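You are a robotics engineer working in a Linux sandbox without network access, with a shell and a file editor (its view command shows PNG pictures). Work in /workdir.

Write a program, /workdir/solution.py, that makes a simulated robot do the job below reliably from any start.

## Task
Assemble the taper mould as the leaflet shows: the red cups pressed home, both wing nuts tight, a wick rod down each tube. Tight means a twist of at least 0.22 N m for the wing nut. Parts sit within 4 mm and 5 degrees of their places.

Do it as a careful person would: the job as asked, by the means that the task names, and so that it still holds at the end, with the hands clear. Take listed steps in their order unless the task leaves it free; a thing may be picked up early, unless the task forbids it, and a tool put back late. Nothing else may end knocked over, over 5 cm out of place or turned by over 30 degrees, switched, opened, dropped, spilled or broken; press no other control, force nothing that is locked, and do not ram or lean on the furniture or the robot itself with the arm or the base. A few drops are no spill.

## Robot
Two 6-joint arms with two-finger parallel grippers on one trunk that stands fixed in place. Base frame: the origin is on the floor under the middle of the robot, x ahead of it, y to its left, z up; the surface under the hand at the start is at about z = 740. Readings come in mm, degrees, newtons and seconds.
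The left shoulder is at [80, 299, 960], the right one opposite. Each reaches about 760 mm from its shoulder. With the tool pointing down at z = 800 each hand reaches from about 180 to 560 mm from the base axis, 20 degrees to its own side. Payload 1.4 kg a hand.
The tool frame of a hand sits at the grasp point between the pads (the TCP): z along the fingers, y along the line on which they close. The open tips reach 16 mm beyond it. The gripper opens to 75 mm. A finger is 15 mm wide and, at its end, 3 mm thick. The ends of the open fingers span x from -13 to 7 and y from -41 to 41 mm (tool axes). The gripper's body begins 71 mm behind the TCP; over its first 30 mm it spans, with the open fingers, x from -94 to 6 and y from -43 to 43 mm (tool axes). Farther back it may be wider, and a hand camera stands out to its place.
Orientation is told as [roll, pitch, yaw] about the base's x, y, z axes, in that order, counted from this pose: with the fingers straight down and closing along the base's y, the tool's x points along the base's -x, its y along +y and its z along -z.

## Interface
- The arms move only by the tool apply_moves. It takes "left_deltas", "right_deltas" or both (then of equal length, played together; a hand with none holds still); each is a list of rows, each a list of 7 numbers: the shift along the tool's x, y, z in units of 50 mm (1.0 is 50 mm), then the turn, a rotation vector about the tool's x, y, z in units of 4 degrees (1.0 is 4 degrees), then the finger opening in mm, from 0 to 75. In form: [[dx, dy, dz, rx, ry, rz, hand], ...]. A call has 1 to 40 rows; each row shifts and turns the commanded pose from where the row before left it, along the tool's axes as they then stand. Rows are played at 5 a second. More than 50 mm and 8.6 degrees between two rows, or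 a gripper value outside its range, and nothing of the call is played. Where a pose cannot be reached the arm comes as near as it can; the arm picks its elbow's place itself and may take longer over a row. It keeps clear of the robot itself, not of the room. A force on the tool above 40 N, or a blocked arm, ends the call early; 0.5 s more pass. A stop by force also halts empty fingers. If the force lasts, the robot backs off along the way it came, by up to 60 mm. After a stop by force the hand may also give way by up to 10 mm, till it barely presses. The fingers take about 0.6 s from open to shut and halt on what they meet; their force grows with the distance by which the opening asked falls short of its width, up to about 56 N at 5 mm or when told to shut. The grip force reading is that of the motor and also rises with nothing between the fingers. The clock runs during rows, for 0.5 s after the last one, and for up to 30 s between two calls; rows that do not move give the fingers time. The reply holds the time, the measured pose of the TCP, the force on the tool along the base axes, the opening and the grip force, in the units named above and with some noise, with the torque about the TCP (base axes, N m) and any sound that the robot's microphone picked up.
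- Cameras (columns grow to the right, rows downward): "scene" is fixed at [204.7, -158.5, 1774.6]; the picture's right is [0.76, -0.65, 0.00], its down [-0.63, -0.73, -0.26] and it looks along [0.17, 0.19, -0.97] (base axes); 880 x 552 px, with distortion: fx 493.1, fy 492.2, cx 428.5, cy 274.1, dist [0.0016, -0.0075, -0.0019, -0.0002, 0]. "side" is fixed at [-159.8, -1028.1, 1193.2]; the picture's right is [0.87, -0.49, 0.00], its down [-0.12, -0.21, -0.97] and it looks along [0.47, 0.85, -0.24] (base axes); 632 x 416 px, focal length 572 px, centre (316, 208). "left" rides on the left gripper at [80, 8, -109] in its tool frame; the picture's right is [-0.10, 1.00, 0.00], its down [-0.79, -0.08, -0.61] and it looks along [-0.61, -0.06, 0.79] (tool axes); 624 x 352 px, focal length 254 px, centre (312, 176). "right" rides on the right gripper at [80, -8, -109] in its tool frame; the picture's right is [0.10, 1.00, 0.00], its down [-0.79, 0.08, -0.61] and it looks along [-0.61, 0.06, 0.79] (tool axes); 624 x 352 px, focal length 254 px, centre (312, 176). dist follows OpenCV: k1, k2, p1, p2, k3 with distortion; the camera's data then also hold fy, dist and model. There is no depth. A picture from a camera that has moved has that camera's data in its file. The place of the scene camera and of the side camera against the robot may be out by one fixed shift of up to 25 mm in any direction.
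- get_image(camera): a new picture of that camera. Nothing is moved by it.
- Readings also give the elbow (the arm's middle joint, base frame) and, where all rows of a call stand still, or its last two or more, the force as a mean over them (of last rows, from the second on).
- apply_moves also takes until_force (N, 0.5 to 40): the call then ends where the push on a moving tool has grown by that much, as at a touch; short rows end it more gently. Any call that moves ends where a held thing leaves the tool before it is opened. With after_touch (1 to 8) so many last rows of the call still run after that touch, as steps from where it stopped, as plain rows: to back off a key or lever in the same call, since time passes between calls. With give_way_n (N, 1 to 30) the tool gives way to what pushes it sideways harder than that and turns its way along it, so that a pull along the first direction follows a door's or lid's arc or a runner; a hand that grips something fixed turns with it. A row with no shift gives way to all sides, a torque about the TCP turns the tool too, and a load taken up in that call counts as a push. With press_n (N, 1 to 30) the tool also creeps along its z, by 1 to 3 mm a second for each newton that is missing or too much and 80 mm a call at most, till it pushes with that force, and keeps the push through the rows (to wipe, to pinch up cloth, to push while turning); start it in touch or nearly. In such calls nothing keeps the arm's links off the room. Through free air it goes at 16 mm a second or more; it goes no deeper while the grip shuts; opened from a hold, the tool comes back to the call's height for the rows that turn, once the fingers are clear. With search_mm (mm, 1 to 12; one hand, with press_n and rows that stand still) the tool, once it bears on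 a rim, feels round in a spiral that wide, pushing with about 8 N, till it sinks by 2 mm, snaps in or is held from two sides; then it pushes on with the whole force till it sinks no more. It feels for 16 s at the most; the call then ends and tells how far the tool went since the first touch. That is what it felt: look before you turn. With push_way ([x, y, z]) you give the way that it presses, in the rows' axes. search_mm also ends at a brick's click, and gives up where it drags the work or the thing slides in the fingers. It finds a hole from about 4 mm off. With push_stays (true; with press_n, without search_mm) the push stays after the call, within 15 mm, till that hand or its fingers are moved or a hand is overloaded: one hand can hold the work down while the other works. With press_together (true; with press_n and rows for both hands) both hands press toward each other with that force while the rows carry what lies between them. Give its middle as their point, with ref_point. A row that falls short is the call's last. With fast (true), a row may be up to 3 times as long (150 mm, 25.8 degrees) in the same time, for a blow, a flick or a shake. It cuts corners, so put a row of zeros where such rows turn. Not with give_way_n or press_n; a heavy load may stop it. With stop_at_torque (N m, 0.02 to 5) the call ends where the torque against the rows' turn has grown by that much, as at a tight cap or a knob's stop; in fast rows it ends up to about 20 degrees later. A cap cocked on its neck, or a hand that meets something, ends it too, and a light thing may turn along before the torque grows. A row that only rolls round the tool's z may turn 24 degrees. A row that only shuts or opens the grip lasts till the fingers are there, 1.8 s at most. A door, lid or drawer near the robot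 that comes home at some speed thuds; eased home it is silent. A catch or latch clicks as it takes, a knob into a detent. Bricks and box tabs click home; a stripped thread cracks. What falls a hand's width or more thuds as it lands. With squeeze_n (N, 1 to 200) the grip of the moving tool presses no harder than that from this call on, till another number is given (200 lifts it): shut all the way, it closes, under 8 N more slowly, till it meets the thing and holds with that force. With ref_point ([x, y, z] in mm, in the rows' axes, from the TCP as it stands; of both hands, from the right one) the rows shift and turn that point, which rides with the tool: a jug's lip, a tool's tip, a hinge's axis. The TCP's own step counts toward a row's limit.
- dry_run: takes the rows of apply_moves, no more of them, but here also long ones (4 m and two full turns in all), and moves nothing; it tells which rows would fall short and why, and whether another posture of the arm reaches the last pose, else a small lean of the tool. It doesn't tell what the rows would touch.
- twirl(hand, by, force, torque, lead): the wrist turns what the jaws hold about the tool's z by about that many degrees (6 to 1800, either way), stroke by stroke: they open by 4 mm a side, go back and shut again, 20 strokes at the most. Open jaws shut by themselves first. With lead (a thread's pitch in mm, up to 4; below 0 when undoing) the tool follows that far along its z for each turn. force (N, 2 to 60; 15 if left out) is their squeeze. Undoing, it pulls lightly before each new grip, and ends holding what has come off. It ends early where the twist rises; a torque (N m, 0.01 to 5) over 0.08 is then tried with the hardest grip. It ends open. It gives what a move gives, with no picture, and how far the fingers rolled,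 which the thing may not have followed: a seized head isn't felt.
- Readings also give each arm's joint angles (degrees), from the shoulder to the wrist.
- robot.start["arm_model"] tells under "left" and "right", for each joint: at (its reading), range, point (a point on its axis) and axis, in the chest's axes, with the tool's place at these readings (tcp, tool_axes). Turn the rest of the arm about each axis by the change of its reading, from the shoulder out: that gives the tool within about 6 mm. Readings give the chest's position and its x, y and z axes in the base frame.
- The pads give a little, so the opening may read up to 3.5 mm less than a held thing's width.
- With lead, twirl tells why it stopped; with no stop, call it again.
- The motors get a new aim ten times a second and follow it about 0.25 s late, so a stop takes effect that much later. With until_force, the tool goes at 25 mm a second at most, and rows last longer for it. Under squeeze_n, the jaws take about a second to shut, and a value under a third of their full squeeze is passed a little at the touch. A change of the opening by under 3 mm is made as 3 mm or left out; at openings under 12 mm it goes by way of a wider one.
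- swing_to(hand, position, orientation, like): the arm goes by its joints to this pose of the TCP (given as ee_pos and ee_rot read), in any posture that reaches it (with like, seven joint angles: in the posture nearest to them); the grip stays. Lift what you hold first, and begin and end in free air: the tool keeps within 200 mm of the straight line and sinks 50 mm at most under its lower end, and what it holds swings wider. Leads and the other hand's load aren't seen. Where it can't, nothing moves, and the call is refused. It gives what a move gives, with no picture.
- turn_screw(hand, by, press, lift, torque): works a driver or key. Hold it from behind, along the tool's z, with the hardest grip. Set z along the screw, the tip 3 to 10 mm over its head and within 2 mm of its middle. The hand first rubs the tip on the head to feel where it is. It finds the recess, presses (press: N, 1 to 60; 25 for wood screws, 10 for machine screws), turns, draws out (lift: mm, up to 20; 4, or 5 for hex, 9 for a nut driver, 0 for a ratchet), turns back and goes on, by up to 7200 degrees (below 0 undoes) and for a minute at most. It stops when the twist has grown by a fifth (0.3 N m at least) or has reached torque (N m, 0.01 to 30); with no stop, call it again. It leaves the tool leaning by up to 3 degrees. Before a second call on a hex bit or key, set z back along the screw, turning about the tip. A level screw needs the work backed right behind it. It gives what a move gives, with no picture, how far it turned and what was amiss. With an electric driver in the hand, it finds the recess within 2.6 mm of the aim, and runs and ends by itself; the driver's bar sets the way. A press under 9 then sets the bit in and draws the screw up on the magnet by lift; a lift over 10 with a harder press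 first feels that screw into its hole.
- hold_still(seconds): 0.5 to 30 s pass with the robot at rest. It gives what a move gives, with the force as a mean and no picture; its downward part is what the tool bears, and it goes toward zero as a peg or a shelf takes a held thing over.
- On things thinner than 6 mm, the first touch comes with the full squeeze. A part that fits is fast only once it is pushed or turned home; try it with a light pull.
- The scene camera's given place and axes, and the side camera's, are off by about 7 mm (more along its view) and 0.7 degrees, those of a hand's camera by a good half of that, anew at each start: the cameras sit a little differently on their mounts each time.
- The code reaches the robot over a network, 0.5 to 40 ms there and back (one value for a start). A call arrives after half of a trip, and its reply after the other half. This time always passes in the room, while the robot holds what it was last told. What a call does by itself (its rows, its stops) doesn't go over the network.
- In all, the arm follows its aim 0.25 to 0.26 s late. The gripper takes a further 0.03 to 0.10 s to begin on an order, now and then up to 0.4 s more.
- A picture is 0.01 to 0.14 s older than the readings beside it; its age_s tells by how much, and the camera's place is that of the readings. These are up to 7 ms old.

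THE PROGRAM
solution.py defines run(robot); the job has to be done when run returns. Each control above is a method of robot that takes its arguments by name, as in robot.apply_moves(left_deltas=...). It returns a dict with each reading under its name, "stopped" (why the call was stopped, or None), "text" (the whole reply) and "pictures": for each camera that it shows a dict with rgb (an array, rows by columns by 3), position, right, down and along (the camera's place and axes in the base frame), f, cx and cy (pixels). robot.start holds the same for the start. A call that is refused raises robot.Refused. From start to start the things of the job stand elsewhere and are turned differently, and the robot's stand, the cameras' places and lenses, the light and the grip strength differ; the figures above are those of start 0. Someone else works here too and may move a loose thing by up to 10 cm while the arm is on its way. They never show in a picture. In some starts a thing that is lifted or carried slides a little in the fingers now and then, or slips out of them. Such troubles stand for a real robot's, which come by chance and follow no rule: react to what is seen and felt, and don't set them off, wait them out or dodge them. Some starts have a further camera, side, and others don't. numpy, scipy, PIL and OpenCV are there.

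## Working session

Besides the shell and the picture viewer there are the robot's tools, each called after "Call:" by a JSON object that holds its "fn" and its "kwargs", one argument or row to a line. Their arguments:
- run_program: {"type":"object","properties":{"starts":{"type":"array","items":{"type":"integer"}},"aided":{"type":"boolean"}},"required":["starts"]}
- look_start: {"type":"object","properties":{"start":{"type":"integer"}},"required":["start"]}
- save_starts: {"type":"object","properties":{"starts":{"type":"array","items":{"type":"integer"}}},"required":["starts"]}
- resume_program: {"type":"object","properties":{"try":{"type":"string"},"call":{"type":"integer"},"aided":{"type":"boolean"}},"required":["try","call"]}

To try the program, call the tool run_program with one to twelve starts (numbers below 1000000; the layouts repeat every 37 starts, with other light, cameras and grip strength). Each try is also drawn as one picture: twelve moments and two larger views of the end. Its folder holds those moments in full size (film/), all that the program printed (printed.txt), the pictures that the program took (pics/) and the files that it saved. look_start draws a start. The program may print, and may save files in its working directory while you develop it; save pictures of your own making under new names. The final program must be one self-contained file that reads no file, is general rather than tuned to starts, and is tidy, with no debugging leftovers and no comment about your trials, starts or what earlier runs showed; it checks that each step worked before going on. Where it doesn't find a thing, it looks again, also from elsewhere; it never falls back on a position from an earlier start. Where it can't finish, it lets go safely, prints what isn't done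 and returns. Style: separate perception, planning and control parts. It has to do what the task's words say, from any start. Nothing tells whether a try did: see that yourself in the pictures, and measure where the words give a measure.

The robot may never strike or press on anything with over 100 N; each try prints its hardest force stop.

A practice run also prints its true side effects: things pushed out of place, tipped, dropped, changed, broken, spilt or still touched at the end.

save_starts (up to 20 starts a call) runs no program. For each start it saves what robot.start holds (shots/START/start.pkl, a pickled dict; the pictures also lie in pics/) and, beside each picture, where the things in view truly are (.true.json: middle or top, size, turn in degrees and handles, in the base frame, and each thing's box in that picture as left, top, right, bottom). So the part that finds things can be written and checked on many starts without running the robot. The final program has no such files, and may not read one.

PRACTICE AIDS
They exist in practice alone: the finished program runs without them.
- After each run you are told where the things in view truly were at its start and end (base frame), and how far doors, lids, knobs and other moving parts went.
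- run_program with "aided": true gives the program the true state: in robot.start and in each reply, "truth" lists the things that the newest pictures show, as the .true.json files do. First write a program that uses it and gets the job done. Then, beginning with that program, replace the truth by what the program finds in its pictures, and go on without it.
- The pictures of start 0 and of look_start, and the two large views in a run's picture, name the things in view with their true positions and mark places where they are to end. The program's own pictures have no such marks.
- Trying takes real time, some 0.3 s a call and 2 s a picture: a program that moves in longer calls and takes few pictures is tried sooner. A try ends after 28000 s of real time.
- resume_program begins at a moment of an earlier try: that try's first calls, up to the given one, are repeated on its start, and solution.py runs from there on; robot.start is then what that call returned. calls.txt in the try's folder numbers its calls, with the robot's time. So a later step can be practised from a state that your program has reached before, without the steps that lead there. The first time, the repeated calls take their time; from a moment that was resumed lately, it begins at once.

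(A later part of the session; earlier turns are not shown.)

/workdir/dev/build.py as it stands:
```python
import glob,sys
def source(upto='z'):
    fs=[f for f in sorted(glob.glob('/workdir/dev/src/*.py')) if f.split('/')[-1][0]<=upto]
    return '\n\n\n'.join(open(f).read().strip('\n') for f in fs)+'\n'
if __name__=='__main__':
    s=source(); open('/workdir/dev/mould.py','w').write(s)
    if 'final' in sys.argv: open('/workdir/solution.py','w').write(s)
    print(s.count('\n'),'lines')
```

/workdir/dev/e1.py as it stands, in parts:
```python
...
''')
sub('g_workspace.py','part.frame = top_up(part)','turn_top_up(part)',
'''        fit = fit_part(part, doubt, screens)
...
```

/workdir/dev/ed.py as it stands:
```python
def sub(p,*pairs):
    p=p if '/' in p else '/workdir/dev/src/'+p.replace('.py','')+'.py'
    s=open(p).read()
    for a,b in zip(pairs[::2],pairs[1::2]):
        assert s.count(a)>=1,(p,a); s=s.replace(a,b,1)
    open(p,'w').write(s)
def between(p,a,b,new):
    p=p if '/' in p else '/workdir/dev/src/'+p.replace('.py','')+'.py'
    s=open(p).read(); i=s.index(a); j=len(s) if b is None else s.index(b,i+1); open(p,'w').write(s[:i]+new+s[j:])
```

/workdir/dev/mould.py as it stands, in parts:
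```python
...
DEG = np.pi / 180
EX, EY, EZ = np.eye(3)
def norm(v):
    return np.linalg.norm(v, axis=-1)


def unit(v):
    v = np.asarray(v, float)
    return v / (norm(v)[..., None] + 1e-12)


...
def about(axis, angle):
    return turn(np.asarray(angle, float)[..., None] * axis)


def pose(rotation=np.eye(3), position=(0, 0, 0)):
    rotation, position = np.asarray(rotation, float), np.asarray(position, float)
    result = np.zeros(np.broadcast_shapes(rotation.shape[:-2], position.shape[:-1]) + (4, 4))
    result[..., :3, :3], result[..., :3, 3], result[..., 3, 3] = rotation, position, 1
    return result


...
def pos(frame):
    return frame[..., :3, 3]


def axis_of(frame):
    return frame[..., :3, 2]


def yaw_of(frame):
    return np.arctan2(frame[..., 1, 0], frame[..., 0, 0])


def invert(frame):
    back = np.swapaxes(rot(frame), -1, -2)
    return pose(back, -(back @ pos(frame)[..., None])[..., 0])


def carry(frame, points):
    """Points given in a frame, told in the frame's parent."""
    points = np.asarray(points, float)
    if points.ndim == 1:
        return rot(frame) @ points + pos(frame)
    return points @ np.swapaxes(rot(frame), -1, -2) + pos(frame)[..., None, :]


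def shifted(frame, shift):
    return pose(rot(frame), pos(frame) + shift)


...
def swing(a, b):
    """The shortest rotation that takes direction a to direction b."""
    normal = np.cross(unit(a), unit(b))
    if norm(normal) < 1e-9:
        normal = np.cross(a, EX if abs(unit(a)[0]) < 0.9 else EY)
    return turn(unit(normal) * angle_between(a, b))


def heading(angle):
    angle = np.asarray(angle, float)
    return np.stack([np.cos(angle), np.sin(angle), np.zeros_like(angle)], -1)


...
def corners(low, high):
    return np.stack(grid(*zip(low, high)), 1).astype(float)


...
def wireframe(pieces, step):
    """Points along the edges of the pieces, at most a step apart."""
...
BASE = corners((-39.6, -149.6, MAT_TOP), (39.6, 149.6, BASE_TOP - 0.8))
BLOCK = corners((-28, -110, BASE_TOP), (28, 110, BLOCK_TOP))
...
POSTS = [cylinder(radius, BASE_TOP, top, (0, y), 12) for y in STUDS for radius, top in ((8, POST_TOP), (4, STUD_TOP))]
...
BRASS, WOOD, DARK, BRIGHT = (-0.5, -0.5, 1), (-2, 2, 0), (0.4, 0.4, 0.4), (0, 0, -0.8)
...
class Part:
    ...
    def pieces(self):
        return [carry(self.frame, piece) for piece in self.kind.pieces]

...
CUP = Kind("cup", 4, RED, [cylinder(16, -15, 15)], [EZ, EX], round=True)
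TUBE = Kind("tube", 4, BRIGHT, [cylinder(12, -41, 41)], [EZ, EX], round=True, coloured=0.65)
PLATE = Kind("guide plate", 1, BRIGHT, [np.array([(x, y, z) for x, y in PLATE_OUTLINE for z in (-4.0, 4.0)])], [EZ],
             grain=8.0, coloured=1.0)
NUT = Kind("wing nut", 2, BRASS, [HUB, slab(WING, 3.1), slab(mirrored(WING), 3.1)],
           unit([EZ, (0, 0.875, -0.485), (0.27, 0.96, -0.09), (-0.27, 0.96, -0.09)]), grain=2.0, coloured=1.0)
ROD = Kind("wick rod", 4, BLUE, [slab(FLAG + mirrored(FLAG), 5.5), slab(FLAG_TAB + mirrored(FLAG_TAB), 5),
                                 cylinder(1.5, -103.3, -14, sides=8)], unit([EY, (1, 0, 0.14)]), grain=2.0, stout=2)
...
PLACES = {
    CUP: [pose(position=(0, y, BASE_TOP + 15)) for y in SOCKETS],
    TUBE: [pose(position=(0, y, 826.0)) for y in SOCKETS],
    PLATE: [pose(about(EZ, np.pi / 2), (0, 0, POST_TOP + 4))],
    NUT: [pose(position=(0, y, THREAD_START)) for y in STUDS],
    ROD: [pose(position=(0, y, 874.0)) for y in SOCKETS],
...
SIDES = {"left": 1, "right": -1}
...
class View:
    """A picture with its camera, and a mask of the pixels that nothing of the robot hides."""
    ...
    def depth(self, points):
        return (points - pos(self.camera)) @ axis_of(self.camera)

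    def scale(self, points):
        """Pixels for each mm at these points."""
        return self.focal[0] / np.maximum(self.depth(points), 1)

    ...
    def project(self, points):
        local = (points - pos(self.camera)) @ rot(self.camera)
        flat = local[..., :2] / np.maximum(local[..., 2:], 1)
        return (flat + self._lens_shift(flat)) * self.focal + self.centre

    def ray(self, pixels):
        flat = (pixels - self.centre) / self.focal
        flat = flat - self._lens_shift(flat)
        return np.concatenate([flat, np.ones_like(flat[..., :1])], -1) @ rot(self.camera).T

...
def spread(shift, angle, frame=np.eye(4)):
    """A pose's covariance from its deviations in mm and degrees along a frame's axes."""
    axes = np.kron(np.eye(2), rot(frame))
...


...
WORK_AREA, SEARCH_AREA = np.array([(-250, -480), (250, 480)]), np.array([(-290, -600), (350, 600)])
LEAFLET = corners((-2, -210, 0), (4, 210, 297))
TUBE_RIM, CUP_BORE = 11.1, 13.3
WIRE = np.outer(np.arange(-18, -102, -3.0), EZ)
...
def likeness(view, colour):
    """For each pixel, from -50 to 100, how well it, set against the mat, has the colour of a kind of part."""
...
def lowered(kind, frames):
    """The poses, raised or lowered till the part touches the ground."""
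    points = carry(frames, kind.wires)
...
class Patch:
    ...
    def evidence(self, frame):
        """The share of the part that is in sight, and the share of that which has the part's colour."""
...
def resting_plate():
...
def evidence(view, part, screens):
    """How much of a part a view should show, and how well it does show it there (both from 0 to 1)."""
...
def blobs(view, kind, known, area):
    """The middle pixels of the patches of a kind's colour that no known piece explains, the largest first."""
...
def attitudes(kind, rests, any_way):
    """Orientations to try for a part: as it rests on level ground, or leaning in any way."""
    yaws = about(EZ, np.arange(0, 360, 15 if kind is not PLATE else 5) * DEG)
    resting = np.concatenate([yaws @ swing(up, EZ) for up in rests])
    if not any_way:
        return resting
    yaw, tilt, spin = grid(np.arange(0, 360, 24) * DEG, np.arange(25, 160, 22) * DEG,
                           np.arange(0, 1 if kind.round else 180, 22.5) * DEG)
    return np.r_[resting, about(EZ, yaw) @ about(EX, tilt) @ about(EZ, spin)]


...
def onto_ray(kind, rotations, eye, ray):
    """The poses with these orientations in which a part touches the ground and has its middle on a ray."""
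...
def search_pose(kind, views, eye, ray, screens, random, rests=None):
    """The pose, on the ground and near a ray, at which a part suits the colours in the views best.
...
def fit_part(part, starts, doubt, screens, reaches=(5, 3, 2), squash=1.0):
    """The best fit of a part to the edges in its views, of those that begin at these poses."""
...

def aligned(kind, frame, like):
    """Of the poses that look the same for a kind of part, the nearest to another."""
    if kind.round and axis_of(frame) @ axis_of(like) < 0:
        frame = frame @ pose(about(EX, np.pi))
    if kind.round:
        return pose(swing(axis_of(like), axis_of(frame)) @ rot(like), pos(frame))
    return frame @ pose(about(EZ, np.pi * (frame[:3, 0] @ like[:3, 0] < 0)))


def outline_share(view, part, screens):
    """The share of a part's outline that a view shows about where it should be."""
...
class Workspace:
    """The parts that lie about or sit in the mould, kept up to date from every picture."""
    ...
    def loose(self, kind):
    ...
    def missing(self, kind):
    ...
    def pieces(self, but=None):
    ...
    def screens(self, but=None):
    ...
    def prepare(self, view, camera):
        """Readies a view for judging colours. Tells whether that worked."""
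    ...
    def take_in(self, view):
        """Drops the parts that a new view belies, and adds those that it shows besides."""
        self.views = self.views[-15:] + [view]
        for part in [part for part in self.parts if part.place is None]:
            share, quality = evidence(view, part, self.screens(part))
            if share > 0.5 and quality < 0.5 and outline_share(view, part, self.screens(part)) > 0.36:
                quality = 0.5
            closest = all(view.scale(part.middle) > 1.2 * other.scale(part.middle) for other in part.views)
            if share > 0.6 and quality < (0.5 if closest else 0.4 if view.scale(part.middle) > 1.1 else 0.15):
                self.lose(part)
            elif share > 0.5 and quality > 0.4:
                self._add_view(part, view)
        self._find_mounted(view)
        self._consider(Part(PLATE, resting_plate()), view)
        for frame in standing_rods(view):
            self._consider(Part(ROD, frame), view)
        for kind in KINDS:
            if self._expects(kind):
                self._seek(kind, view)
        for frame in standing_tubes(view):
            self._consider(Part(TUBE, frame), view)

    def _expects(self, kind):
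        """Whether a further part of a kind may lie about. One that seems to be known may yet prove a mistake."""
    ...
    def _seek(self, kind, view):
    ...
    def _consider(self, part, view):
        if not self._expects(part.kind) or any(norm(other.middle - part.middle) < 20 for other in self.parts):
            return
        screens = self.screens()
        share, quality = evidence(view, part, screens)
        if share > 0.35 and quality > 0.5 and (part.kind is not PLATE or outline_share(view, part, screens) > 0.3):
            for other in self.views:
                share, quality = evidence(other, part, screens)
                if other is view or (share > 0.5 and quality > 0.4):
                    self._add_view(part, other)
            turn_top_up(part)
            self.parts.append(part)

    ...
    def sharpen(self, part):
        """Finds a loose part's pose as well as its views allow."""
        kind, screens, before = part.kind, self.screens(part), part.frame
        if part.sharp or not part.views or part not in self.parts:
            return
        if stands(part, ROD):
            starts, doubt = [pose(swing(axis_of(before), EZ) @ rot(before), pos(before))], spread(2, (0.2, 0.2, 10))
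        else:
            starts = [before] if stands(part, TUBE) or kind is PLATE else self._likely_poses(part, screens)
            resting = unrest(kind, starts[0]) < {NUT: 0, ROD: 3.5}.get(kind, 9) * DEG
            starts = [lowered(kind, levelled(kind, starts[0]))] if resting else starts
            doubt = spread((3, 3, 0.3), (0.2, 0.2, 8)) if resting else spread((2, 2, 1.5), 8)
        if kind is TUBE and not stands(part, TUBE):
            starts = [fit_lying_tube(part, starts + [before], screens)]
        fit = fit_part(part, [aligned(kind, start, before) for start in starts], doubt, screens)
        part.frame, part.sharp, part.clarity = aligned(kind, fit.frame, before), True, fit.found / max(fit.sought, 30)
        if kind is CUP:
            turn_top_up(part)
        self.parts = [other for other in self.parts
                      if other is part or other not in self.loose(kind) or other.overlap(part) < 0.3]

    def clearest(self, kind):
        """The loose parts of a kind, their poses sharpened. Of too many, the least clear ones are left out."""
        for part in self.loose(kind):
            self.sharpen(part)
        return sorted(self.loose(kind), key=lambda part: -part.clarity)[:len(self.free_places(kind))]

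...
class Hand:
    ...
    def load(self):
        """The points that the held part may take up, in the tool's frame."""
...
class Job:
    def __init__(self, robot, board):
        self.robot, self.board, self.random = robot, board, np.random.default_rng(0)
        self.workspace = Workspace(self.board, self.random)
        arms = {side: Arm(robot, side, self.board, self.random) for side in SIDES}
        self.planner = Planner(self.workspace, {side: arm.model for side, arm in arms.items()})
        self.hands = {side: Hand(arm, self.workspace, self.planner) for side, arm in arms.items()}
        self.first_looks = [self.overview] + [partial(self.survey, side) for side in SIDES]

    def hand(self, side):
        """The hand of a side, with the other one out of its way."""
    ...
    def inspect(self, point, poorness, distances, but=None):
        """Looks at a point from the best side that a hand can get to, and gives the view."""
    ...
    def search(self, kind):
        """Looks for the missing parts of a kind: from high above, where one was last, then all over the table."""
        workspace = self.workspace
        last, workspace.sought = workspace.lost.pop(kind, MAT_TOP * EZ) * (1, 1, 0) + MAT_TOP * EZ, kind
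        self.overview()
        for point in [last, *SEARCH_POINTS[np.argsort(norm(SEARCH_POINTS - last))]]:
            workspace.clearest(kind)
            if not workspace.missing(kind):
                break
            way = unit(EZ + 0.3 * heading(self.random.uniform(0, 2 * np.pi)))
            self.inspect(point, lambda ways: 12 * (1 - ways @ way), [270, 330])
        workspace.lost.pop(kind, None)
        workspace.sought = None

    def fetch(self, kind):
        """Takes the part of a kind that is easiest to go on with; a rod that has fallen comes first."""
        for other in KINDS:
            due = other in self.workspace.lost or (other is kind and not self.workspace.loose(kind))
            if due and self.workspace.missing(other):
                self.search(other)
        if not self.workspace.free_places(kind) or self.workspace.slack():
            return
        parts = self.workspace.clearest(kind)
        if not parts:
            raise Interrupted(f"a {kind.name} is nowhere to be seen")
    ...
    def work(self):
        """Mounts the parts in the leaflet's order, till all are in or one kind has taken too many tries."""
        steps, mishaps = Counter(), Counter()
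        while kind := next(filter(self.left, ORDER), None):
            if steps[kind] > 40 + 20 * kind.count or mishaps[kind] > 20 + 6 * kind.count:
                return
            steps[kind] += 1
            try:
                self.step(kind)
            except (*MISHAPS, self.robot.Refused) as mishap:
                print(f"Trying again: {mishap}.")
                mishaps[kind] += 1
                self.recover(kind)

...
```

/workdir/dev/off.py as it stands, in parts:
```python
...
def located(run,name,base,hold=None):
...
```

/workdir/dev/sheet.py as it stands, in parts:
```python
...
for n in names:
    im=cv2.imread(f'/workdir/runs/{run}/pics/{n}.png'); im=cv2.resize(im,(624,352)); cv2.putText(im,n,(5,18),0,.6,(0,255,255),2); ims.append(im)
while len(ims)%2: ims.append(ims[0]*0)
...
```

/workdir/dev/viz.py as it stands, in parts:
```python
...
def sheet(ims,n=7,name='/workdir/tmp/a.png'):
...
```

```bash
cd /workdir/dev; python3 - <<'EOF'
from ed import *
sub('f_parts',
'''LEAFLET = corners((-2, -210, 0), (4, 210, 297))
''','''LEAFLET = np.r_[corners((-2, -210, 0), (4, 210, 297)), [(230, -215, 107), (230, 215, 107)]]  # with its rear flap
''',
'''    yaws = about(EZ, np.arange(0, 360, 15 if kind is not PLATE else 5) * DEG)
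    resting = np.concatenate([yaws @ swing(up, EZ) for up in rests])
    if not any_way:
        return resting
''','''    yaws = about(EZ, np.arange(0, 360, 15 if kind is not PLATE else 5) * DEG)
    resting = np.concatenate([yaws @ swing(up, EZ) for up in rests])
    if kind is PLATE:
        return np.concatenate(resting @ about(EX, np.arange(0, 91, 30)[:, None] * DEG))
    if not any_way:
        return resting
''',
'''def aligned(kind, frame, like):''','''def fit_fallen_plate(part, screens):
    """The best fit of the guide plate at any roll round its length, and shifted across and along itself."""
    def best(starts):
        return fit_part(part, lowered(PLATE, starts), spread(6, 6), screens, (9, 5, 3, 2))

    eye, level = pos(part.views[0].camera), about(EZ, yaw_of(part.frame))
    rolled = onto_ray(PLATE, level @ about(EX, np.arange(-75, 91, 15) * DEG), eye, part.middle - eye)
    fit = best(np.concatenate([shifted(rolled, across * level[:, 1]) for across in (-11, 0, 11)]))
    fit = best(fit.frame @ pose(position=np.outer(np.arange(-104, 105, 13), EX)))
    fit.frame = fit.frame @ pose(about(EX, np.pi * (axis_of(fit.frame)[2] < 0)))
    return fit


def aligned(kind, frame, like):''')
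sub('g_workspace',
'''        part.frame, part.sharp, part.clarity = aligned''','''        if kind is PLATE and norm(pos(fit.frame) - pos(resting_plate())) > 4:
            fit = max(fit, fit_fallen_plate(part, screens), key=lambda found: found.found * (1 + 0.12 * (found is fit)))
        part.frame, part.sharp, part.clarity = aligned''',
'''{NUT: 0, ROD: 3.5}.get(kind, 9)''','''{NUT: 0, ROD: 3.5, PLATE: 1.5}.get(kind, 9)''')
EOF
python3 build.py
cat > t95.py <<'EOF'
from off import *
import time
run='038_start183'; base=(460,-20)
def ws():
    W=Workspace(pose(position=np.r_[base,0]),np.random.default_rng(0))
    for k in (CUP,TUBE):
        for i in range(4): W.parts.append(Part(k,PLACES[k][i],place=i,fast=True,checked=True))
    W.prepare(located(run,'007_scene',base),'scene'); return W
for names in (['348_left','350_left','353_right','355_right','358_right'],['367_left','369_left','373_right','375_right'],['392_left','395_right','397_right','399_right'],['402_scene','404_left','406_left','409_right','412_left']):
    W=ws(); print()
    for n in names:
        v=located(run,n,base); t=time.time()
        if W.prepare(v,n[4:]): W.take_in(v)
        s=n+f' {time.time()-t:.1f}s'
        for p in W.loose(PLATE):
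            s+=f' seen {p.middle} ax {axis_of(p.frame)*100} yaw {yaw_of(p.frame)/DEG:.0f}'; t=time.time(); W.sharpen(p)
            s+=f' -> {p.middle} ax {axis_of(p.frame)*100} yaw {yaw_of(p.frame)/DEG:.0f} c{p.clarity:.2f} n{len(p.views)} {time.time()-t:.1f}s'
        print(s,flush=True)
EOF
OMP_NUM_THREADS=1 python3 t95.py
```

```text
2968 lines

348_left 0.5s
350_left 0.3s
353_right 0.4s
355_right 0.4s
358_right 0.6s seen [ 87.6 -31.9 771. ] ax [ -0.   0. 100.] yaw 92 -> [ 97.9  22.  790.9] ax [96.1  2.5 27.5] yaw 90 c0.54 n1 2.4s

367_left 0.8s seen [ 85.9 -21.9 771. ] ax [ -0.  -0. 100.] yaw -91 -> [ 92.7  30.5 791.2] ax [86.   2.2 51. ] yaw -89 c0.54 n1 1.0s
369_left 0.1s seen [ 92.7  30.5 791.2] ax [86.   2.2 51. ] yaw -89 -> [ 92.7  30.5 791.2] ax [86.   2.2 51. ] yaw -89 c0.54 n1 0.0s
373_right 0.1s seen [ 92.7  30.5 791.2] ax [86.   2.2 51. ] yaw -89 -> [ 92.7  30.5 791.2] ax [86.   2.2 51. ] yaw -89 c0.54 n1 0.0s
375_right 0.1s seen [ 92.7  30.5 791.2] ax [86.   2.2 51. ] yaw -89 -> [ 91.9  30.7 792.3] ax [86.3  2.2 50.4] yaw -89 c0.32 n2 3.4s

392_left 0.3s seen [ 60.2  78.1 775. ] ax [100.   -0.8   0. ] yaw 90 -> [ 62.2  78.4 775.1] ax [100.    1.8   2.3] yaw 91 c0.67 n1 1.0s
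395_right 0.1s seen [ 62.2  78.4 775.1] ax [100.    1.8   2.3] yaw 91 -> [ 62.2  78.4 775.1] ax [100.    1.8   2.3] yaw 91 c0.67 n1 0.0s
397_right 0.2s seen [ 62.2  78.4 775.1] ax [100.    1.8   2.3] yaw 91 -> [ 62.2  78.4 775.1] ax [100.    1.8   2.3] yaw 91 c0.67 n1 0.0s
399_right 0.2s seen [ 62.2  78.4 775.1] ax [100.    1.8   2.3] yaw 91 -> [ 62.2  78.4 775.1] ax [100.    1.8   2.3] yaw 91 c0.67 n1 0.0s

402_scene 1.1s
404_left 0.2s
406_left 0.1s
409_right 0.2s
412_left 0.3s
```

```bash
cd /workdir/dev; cat > t96.py <<'EOF'
from off import *
run='038_start183'; base=(460,-20)
W=Workspace(pose(position=np.r_[base,0]),np.random.default_rng(0))
for k in (CUP,TUBE):
    for i in range(4): W.parts.append(Part(k,PLACES[k][i],place=i,fast=True,checked=True))
W.prepare(located(run,'007_scene',base),'scene')
v=located(run,'402_scene',base); W.prepare(v,'scene'); scr=W.screens()
B=blobs(v,PLATE,W.pieces()+POSTS+[BASE,BLOCK],SEARCH_AREA); print(B)
im=v.rgb[...,::-1].copy(); L=likeness(v,BRIGHT); im2=im.copy(); im2[L>0]=(0,255,255); im2[v.free==0]//=2
big=lambda a:cv2.resize(a[150:330,330:480],None,fx=4,fy=4,interpolation=cv2.INTER_NEAREST)
out=[big(im),big(im2)]
for b in B:
    f=search_pose(PLATE,[v],pos(v.camera),v.ray(b),scr,W.random); P=Part(PLATE,f,[v]); print(pos(f),axis_of(f),evidence(v,P,scr),outline_share(v,P,scr))
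    g=fit_fallen_plate(P,scr); print(g.found,g.sought,pos(g.frame),axis_of(g.frame))
T=Part(PLATE,pose(about(EZ,91*DEG)@about(EX,np.pi/2),(63,-2,775)),[v]); print('true',evidence(v,T,scr),outline_share(v,T,scr))
for p in v.project(carry(T.frame,wireframe(PLATE.pieces,6))): cv2.circle(out[0],tuple(np.round((p-(330,150))*4+1.5).astype(int)),1,(0,0,255),-1)
cv2.imwrite('../tmp/sheet.png',np.hstack(out))
EOF
OMP_NUM_THREADS=1 python3 t96.py
```

```text
[[370.1 288.6]]
[ 61.9  -5.1 775. ] [1.  0.1 0. ] (np.float32(1.0), np.float32(0.43421054)) 0.5666666666666667
167 211 [ 64.4  20.  785.4] [1.  0.  0.1]
true (np.float32(1.0), np.float32(0.6075949)) 0.5761904761904761
```

View /workdir/tmp/sheet.png

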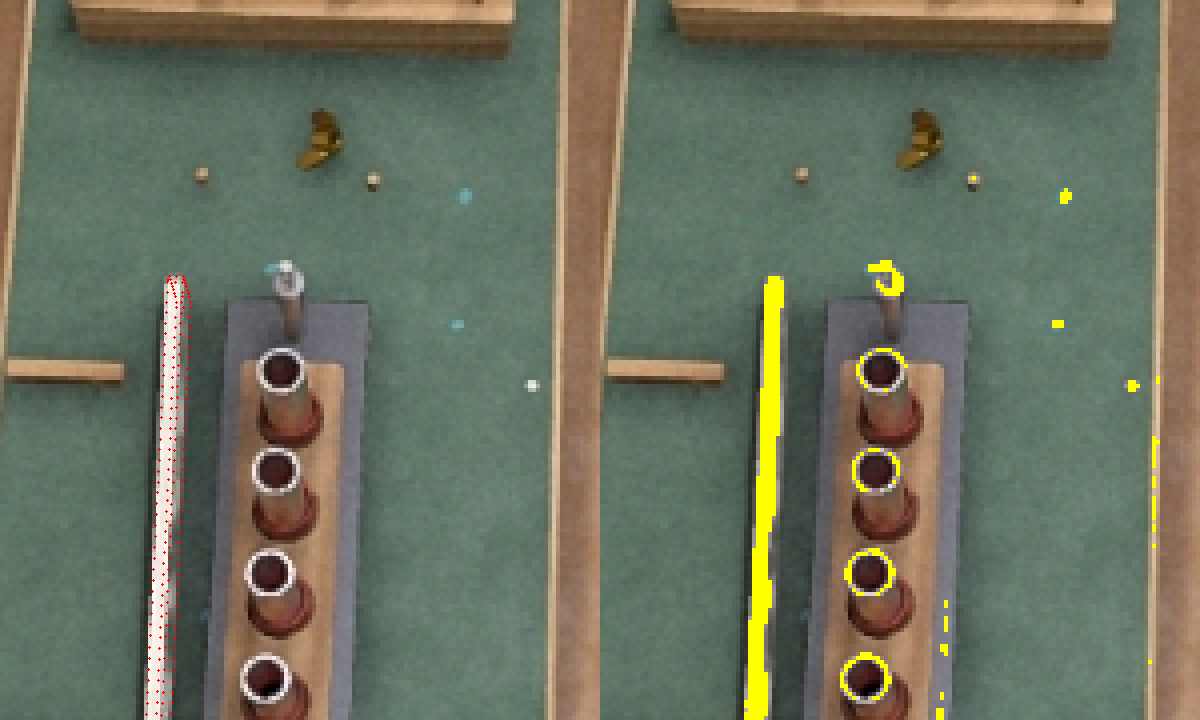

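```bash
cd /workdir; cat > dev/t97.py <<'EOF'
from off import *
import glob
run='038_start183'; base=(460,-20)
T=pose(about(EZ,91*DEG)@about(EX,np.pi/2),(63,-2,775)); best={}
for f in sorted(glob.glob(f'/workdir/runs/{run}/pics/*t.json')):
    n=os.path.basename(f)[:-5]
    if int(n.split('_')[0])<392: continue
    d=json.load(open(f)); d['rgb']=np.zeros((352,624,3),np.uint8); v=View(d,invert(pose(position=np.r_[base,0])))
    for y in (-78,-26,26,78):
        c=np.array([63,y,775.]); p=v.project(c)
        if v.depth(c)>0 and 40<p[0]<580 and 30<p[1]<140:
            w=unit(pos(v.camera)-c); sc=abs(w[0])*v.scale(c); k=w[0]>0
            best.setdefault(k,[]).append((sc,n,p))
tiles=[]
for k,L in best.items():
    seen=set()
    for sc,n,p in sorted(L,key=lambda e:-e[0]):
        if n in seen or len(seen)>2: continue
        seen.add(n); im=cv2.imread(f'/workdir/runs/{run}/pics/{n}.png'); t=cv2.resize(cv2.getRectSubPix(im,(130,130),tuple(p)),(400,400),interpolation=cv2.INTER_CUBIC)
        t=np.clip(255*(t/255.)**.7,0,255).astype(np.uint8); cv2.putText(t,f'{n} {"far" if k else "near"} face',(5,18),0,.6,(0,255,255),2); tiles.append(t)
print(len(tiles)); cv2.imwrite('/workdir/tmp/sheet.png',np.vstack([np.hstack(tiles[i:i+3]) for i in range(0,len(tiles),3)]))
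EOF
cd dev; python3 t97.py
```

```text
6
```

View /workdir/tmp/sheet.png

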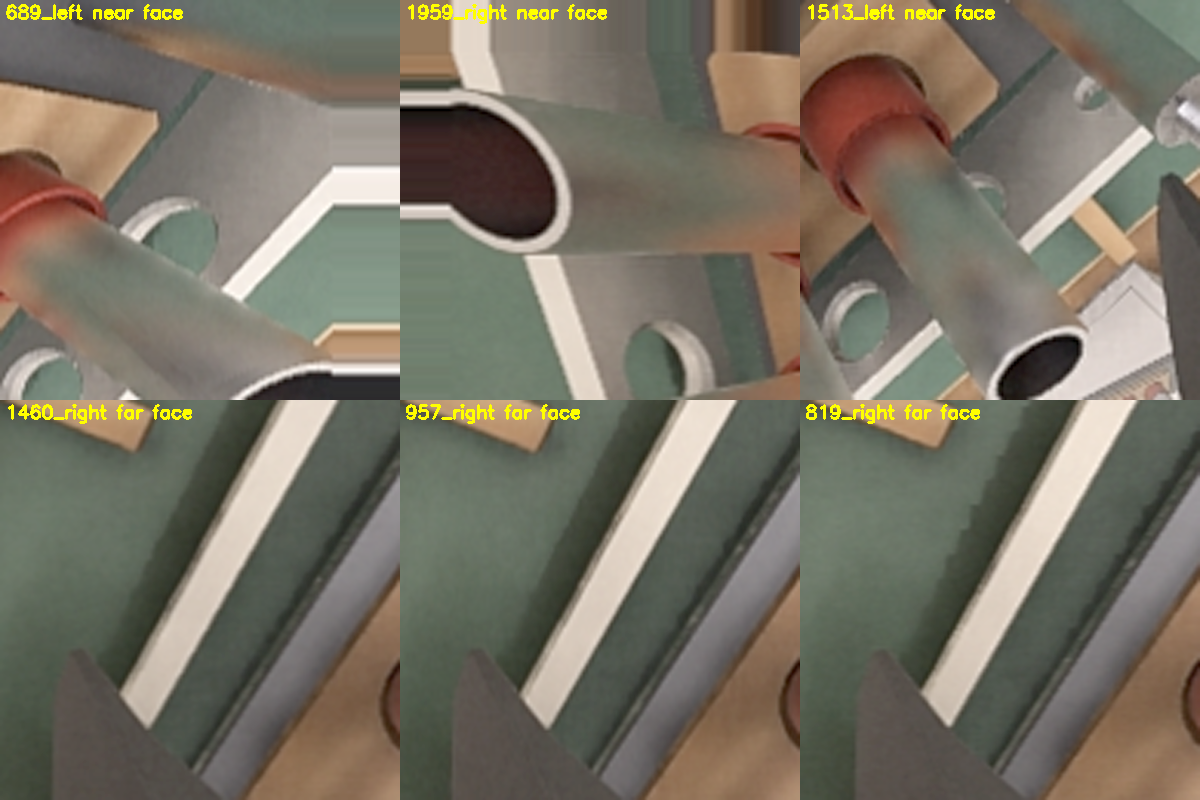

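```bash
cd /workdir/dev; python3 - <<'EOF'
from ed import *
between('f_parts','def fit_fallen_plate','def aligned(','''def fit_fallen_plate(part, screens):
    """The best fit of the guide plate at any roll round its length, near where its first view shows it."""
    def best(starts):
        return fit_part(part, lowered(PLATE, starts), spread(6, 6), screens, (9, 5, 3, 2))

    eye, level = pos(part.views[0].camera), about(EZ, yaw_of(part.frame))
    rolled = onto_ray(PLATE, level @ about(EX, np.arange(-75, 91, 15) * DEG), eye, part.middle - eye)
    fit = best(np.concatenate([shifted(rolled, across * level[:, 1]) for across in (-10, -5, 0, 5, 10)]))
    fit = best(fit.frame @ pose(position=np.outer(np.arange(-16, 17, 4), EX)))
    fit.frame = fit.frame @ pose(about(EX, np.pi * (axis_of(fit.frame)[2] < 0)))
    return fit


''')
sub('g_workspace',
'''        if kind is PLATE and norm(pos(fit.frame) - pos(resting_plate())) > 4:
            fit = max(fit, fit_fallen_plate(part, screens), key=lambda found: found.found * (1 + 0.12 * (found is fit)))
''','',
'''            if self._expects(kind):
                self._seek(kind, view)''','''            if self._expects(kind) and (kind is not PLATE or kind is self.sought):
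                self._seek(kind, view)''',
'''        if share > 0.35 and quality > 0.5 and (part.kind is not PLATE or outline_share(view, part, screens) > 0.3):
''','''        if part.kind is PLATE and share > 0.35:  # on its edge, it shows more by its outline than by its colour
            outline = outline_share(view, part, screens)
            quality = (outline > 0.3) * max(quality, min(2 * quality, outline + 0.1))
        if share > 0.35 and quality > 0.5:
''',
'''    def clearest(self, kind):''','''    def refit_plate(self, plate, views):
        """Finds from these views how the guide plate lies or leans. Drops it if they don't bear it out."""
        plate.views = views
        fit = fit_fallen_plate(plate, self.screens(plate))
        plate.frame, plate.sharp, plate.clarity = fit.frame, False, fit.share
        self.parts = [part for part in self.parts if part.kind is not PLATE] + [plate] * (fit.share > 0.3)

    def clearest(self, kind):''')
sub('p_job',
'''        workspace.lost.pop(kind, None)
        workspace.sought = None
''','''        workspace.sought = None
        self.vain_searches[kind] += workspace.missing(kind)
        if kind is PLATE and workspace.loose(PLATE):
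            self.study(workspace.loose(PLATE)[0])
        workspace.lost.pop(kind, None)

    def study(self, plate):
        """Looks at the guide plate from several sides, since it may lean at any angle."""
        ways, views = unit(EZ + 0.6 * heading(yaw_of(plate.frame) + np.array([30, 150, 270]) * DEG)), plate.views[-1:]
        views += [self.inspect(plate.middle, lambda seen: 12 * (1 - seen @ way), [220, 270], plate) for way in ways]
        self.workspace.refit_plate(plate, [view for view in views if view])
''',
'''        self.first_looks = [self.overview] + [partial(self.survey, side) for side in SIDES]
''','''        self.first_looks = [self.overview] + [partial(self.survey, side) for side in SIDES]
        self.vain_searches = Counter()
''',
'''            if steps[kind] > 40 + 20 * kind.count or mishaps[kind] > 20 + 6 * kind.count:
''','''            if steps[kind] > 40 + 20 * kind.count or mishaps[kind] > 20 + 6 * kind.count or self.vain_searches[kind] > 3:
''')
EOF
python3 build.py; awk 'length>120' src/*.py
cat > t95.py <<'EOF'
from off import *
import time,glob
run='038_start183'; base=(460,-20)
def ws():
    W=Workspace(pose(position=np.r_[base,0]),np.random.default_rng(0))
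    for k in (CUP,TUBE):
        for i in range(4): W.parts.append(Part(k,PLACES[k][i],place=i,fast=True,checked=True))
    W.prepare(located(run,'007_scene',base),'scene'); return W
def show(p): return f' {p.middle} ax {axis_of(p.frame)*100} yaw {yaw_of(p.frame)/DEG:.0f} c{p.clarity:.2f} n{len(p.views)}'
def V(W,n):
    v=located(run,n,base); W.prepare(v,n.split('_')[1]); return v
for names in (['392_left','395_right','399_right'],['404_left','406_left','409_right'],['397_right','404_left'],['412_left','399_right']):
    W=ws(); W.sought=PLATE; W.take_in(V(W,'402_scene')); W.sought=None; p=W.loose(PLATE)[0]; print('scene',show(p)); W.clearest(PLATE); print('sharp',show(p))
    t=time.time(); W.refit_plate(p,p.views[-1:]+[V(W,n) for n in names]); print('refit',show(p),f'{time.time()-t:.1f}s'); W.clearest(PLATE); print('sharp',show(p))
n=0
for f in sorted(glob.glob(f'/workdir/runs/{run}/pics/4??_*t.json'))[:40]:
    v=V(W,os.path.basename(f)[:-5]); sh,q=evidence(v,p,W.screens(p))
    if sh>.5: print(os.path.basename(f),f'{sh:.2f} {q:.2f} {outline_share(v,p,W.screens(p)):.2f} scale {v.scale(p.middle):.1f}')
for names in (['358_right','367_left','373_right'],['369_left','375_right','353_right']):
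  for x,roll in((87,0),(80,30),(92,-30)):
    W=ws(); p=Part(PLATE,lowered(PLATE,pose(about(EZ,np.pi/2)@about(EX,roll*DEG),(x,4,770))))
    W.refit_plate(p,[V(W,n) for n in names]); print('lean',show(p)); W.clearest(PLATE); print('sharp',show(p))
EOF
OMP_NUM_THREADS=1 python3 t95.py
```

```text
2986 lines
            if steps[kind] > 40 + 20 * kind.count or mishaps[kind] > 20 + 6 * kind.count or self.vain_searches[kind] > 3:
scene  [ 61.9  -5.1 775. ] ax [99.8  6.   0. ] yaw 93 c1.00 n1
sharp  [ 65.7  -4.4 775.1] ax [99.4  2.  10.4] yaw 92 c0.74 n1
refit  [ 65.3  17.8 775.4] ax [99.2  1.8 12.1] yaw 91 c0.59 n4 7.3s
sharp  [ 65.4  18.1 775.2] ax [99.2  1.8 12.4] yaw 91 c0.59 n4
scene  [ 61.9  -5.1 775. ] ax [99.8  6.   0. ] yaw 93 c1.00 n1
sharp  [ 65.7  -4.4 775.1] ax [99.4  2.  10.4] yaw 92 c0.74 n1
refit  [ 65.8  -2.3 776.9] ax [99.3  1.9 11.8] yaw 91 c0.64 n4 7.3s
sharp  [ 65.6  -2.3 776.8] ax [99.4  1.9 10.9] yaw 91 c0.65 n4
scene  [ 61.9  -5.1 775. ] ax [99.8  6.   0. ] yaw 93 c1.00 n1
sharp  [ 65.7  -4.4 775.1] ax [99.4  2.  10.4] yaw 92 c0.74 n1
refit  [ 65.6   2.6 774.9] ax [99.4  2.  10.8] yaw 91 c0.60 n3 5.3s
sharp  [ 65.6   2.4 774.9] ax [99.4  2.  10.9] yaw 91 c0.60 n3
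scene  [ 61.9  -5.1 775. ] ax [99.8  6.   0. ] yaw 93 c1.00 n1
sharp  [ 65.7  -4.4 775.1] ax [99.4  2.  10.4] yaw 92 c0.74 n1
refit  [ 67.9   0.1 773.5] ax [98.   1.8 19.7] yaw 91 c0.61 n3 5.4s
sharp  [ 67.9   0.1 773.5] ax [98.   1.8 19.7] yaw 91 c0.60 n3
404_left.json 0.50 0.20 0.31 scale 1.0
436_right.json 0.53 0.28 0.62 scale 0.9
469_left.json 0.79 0.41 0.42 scale 1.1
476_right.json 0.79 0.35 0.33 scale 1.1
lean  [ 86.6  -2.  766.4] ax [-37.1   1.   92.8] yaw 91 c0.66 n3
sharp  [ 86.5  -2.8 766.9] ax [-40.6   0.5  91.4] yaw 91 c0.65 n3
lean  [ 86.6  -2.2 766.4] ax [-37.5   1.   92.7] yaw 91 c0.68 n3
sharp  [ 86.5  -3.  767. ] ax [-40.8   0.4  91.3] yaw 91 c0.65 n3
lean  [ 86.6  -2.2 766.5] ax [-38.2   0.9  92.4] yaw 91 c0.67 n3
sharp  [ 86.5  -3.  767. ] ax [-41.2   0.4  91.1] yaw 91 c0.65 n3
lean  [ 86.5  -1.7 766.4] ax [-47.4  -0.9  88.1] yaw 91 c0.69 n3
sharp  [ 86.5  -1.7 766.3] ax [-46.9  -0.9  88.3] yaw 91 c0.69 n3
lean  [ 86.5  -1.7 766.4] ax [-47.1  -0.9  88.2] yaw 91 c0.69 n3
sharp  [ 86.5  -1.7 766.3] ax [-46.9  -0.9  88.3] yaw 91 c0.69 n3
lean  [ 86.5  -1.7 766.4] ax [-47.2  -0.9  88.1] yaw 91 c0.69 n3
sharp  [ 86.5  -1.7 766.3] ax [-46.9  -0.9  88.3] yaw 91 c0.69 n3
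```

```bash
cd /workdir; wc -l dev/src/*.py; ls dev | head -150
```

```text
   128 dev/src/a_geometry.py
   197 dev/src/b_shapes.py
   188 dev/src/c_kinematics.py
   240 dev/src/d_edges.py
   106 dev/src/e_board.py
   421 dev/src/f_parts.py
   225 dev/src/g_workspace.py
   117 dev/src/h_clearance.py
   480 dev/src/i_plans.py
   236 dev/src/m_arm.py
   333 dev/src/n_hand.py
    71 dev/src/o_nuts.py
   224 dev/src/p_job.py
  2966 total
__pycache__
build.py
ck.txt
cv.py
d.py
data.py
e1.py
e2.py
e3.py
e4.py
e5.py
ed.py
ex.py
ex2.py
full.py
harness.py
hv.py
kin0.py
lg.sh
lose.py
mould.py
mould_030.py
off.py
ov.py
pl.py
plot.py
pm.py
r1.py
r2.py
r3.py
r4.py
rc.py
rect.py
sheet.py
src
src_025
src_026
src_028
src_030
src_035
src_037
src_038
strat.py
t1.py
t10.py
t11.py
t12.py
t13.py
t14.py
t15.py
t16.py
t17.py
t2.py
t20.py
t21.py
t22.py
t23.py
t24.py
t25.py
t26.py
t27.py
t28.py
t29.py
t3.py
t30.py
t31.py
t32.py
t33.py
t34.py
t35.py
t36.py
t37.py
t4.py
t40.py
t41.py
t42.py
t43.py
t44.py
t45.py
t46.py
t47.py
t48.py
t49.py
t5.py
t50.py
t51.py
t52.py
t53.py
t54.py
t55.py
t56.py
t57.py
t58.py
t59.py
t6.py
t60.py
t61.py
t62.py
t63.py
t64.py
t65.py
t66.py
t67.py
t68.py
t69.py
t7.py
t70.py
t71.py
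t72.py
t8.py
t80.py
t81.py
t82.py
t83.py
t84.py
t85.py
t86.py
t87.py
t88.py
t89.py
t9.py
t90.py
t91.py
t92.py
t93.py
t94.py
t95.py
t96.py
t97.py
undefined.py
variant.txt
vis0.py
viz.py
vw.py
```

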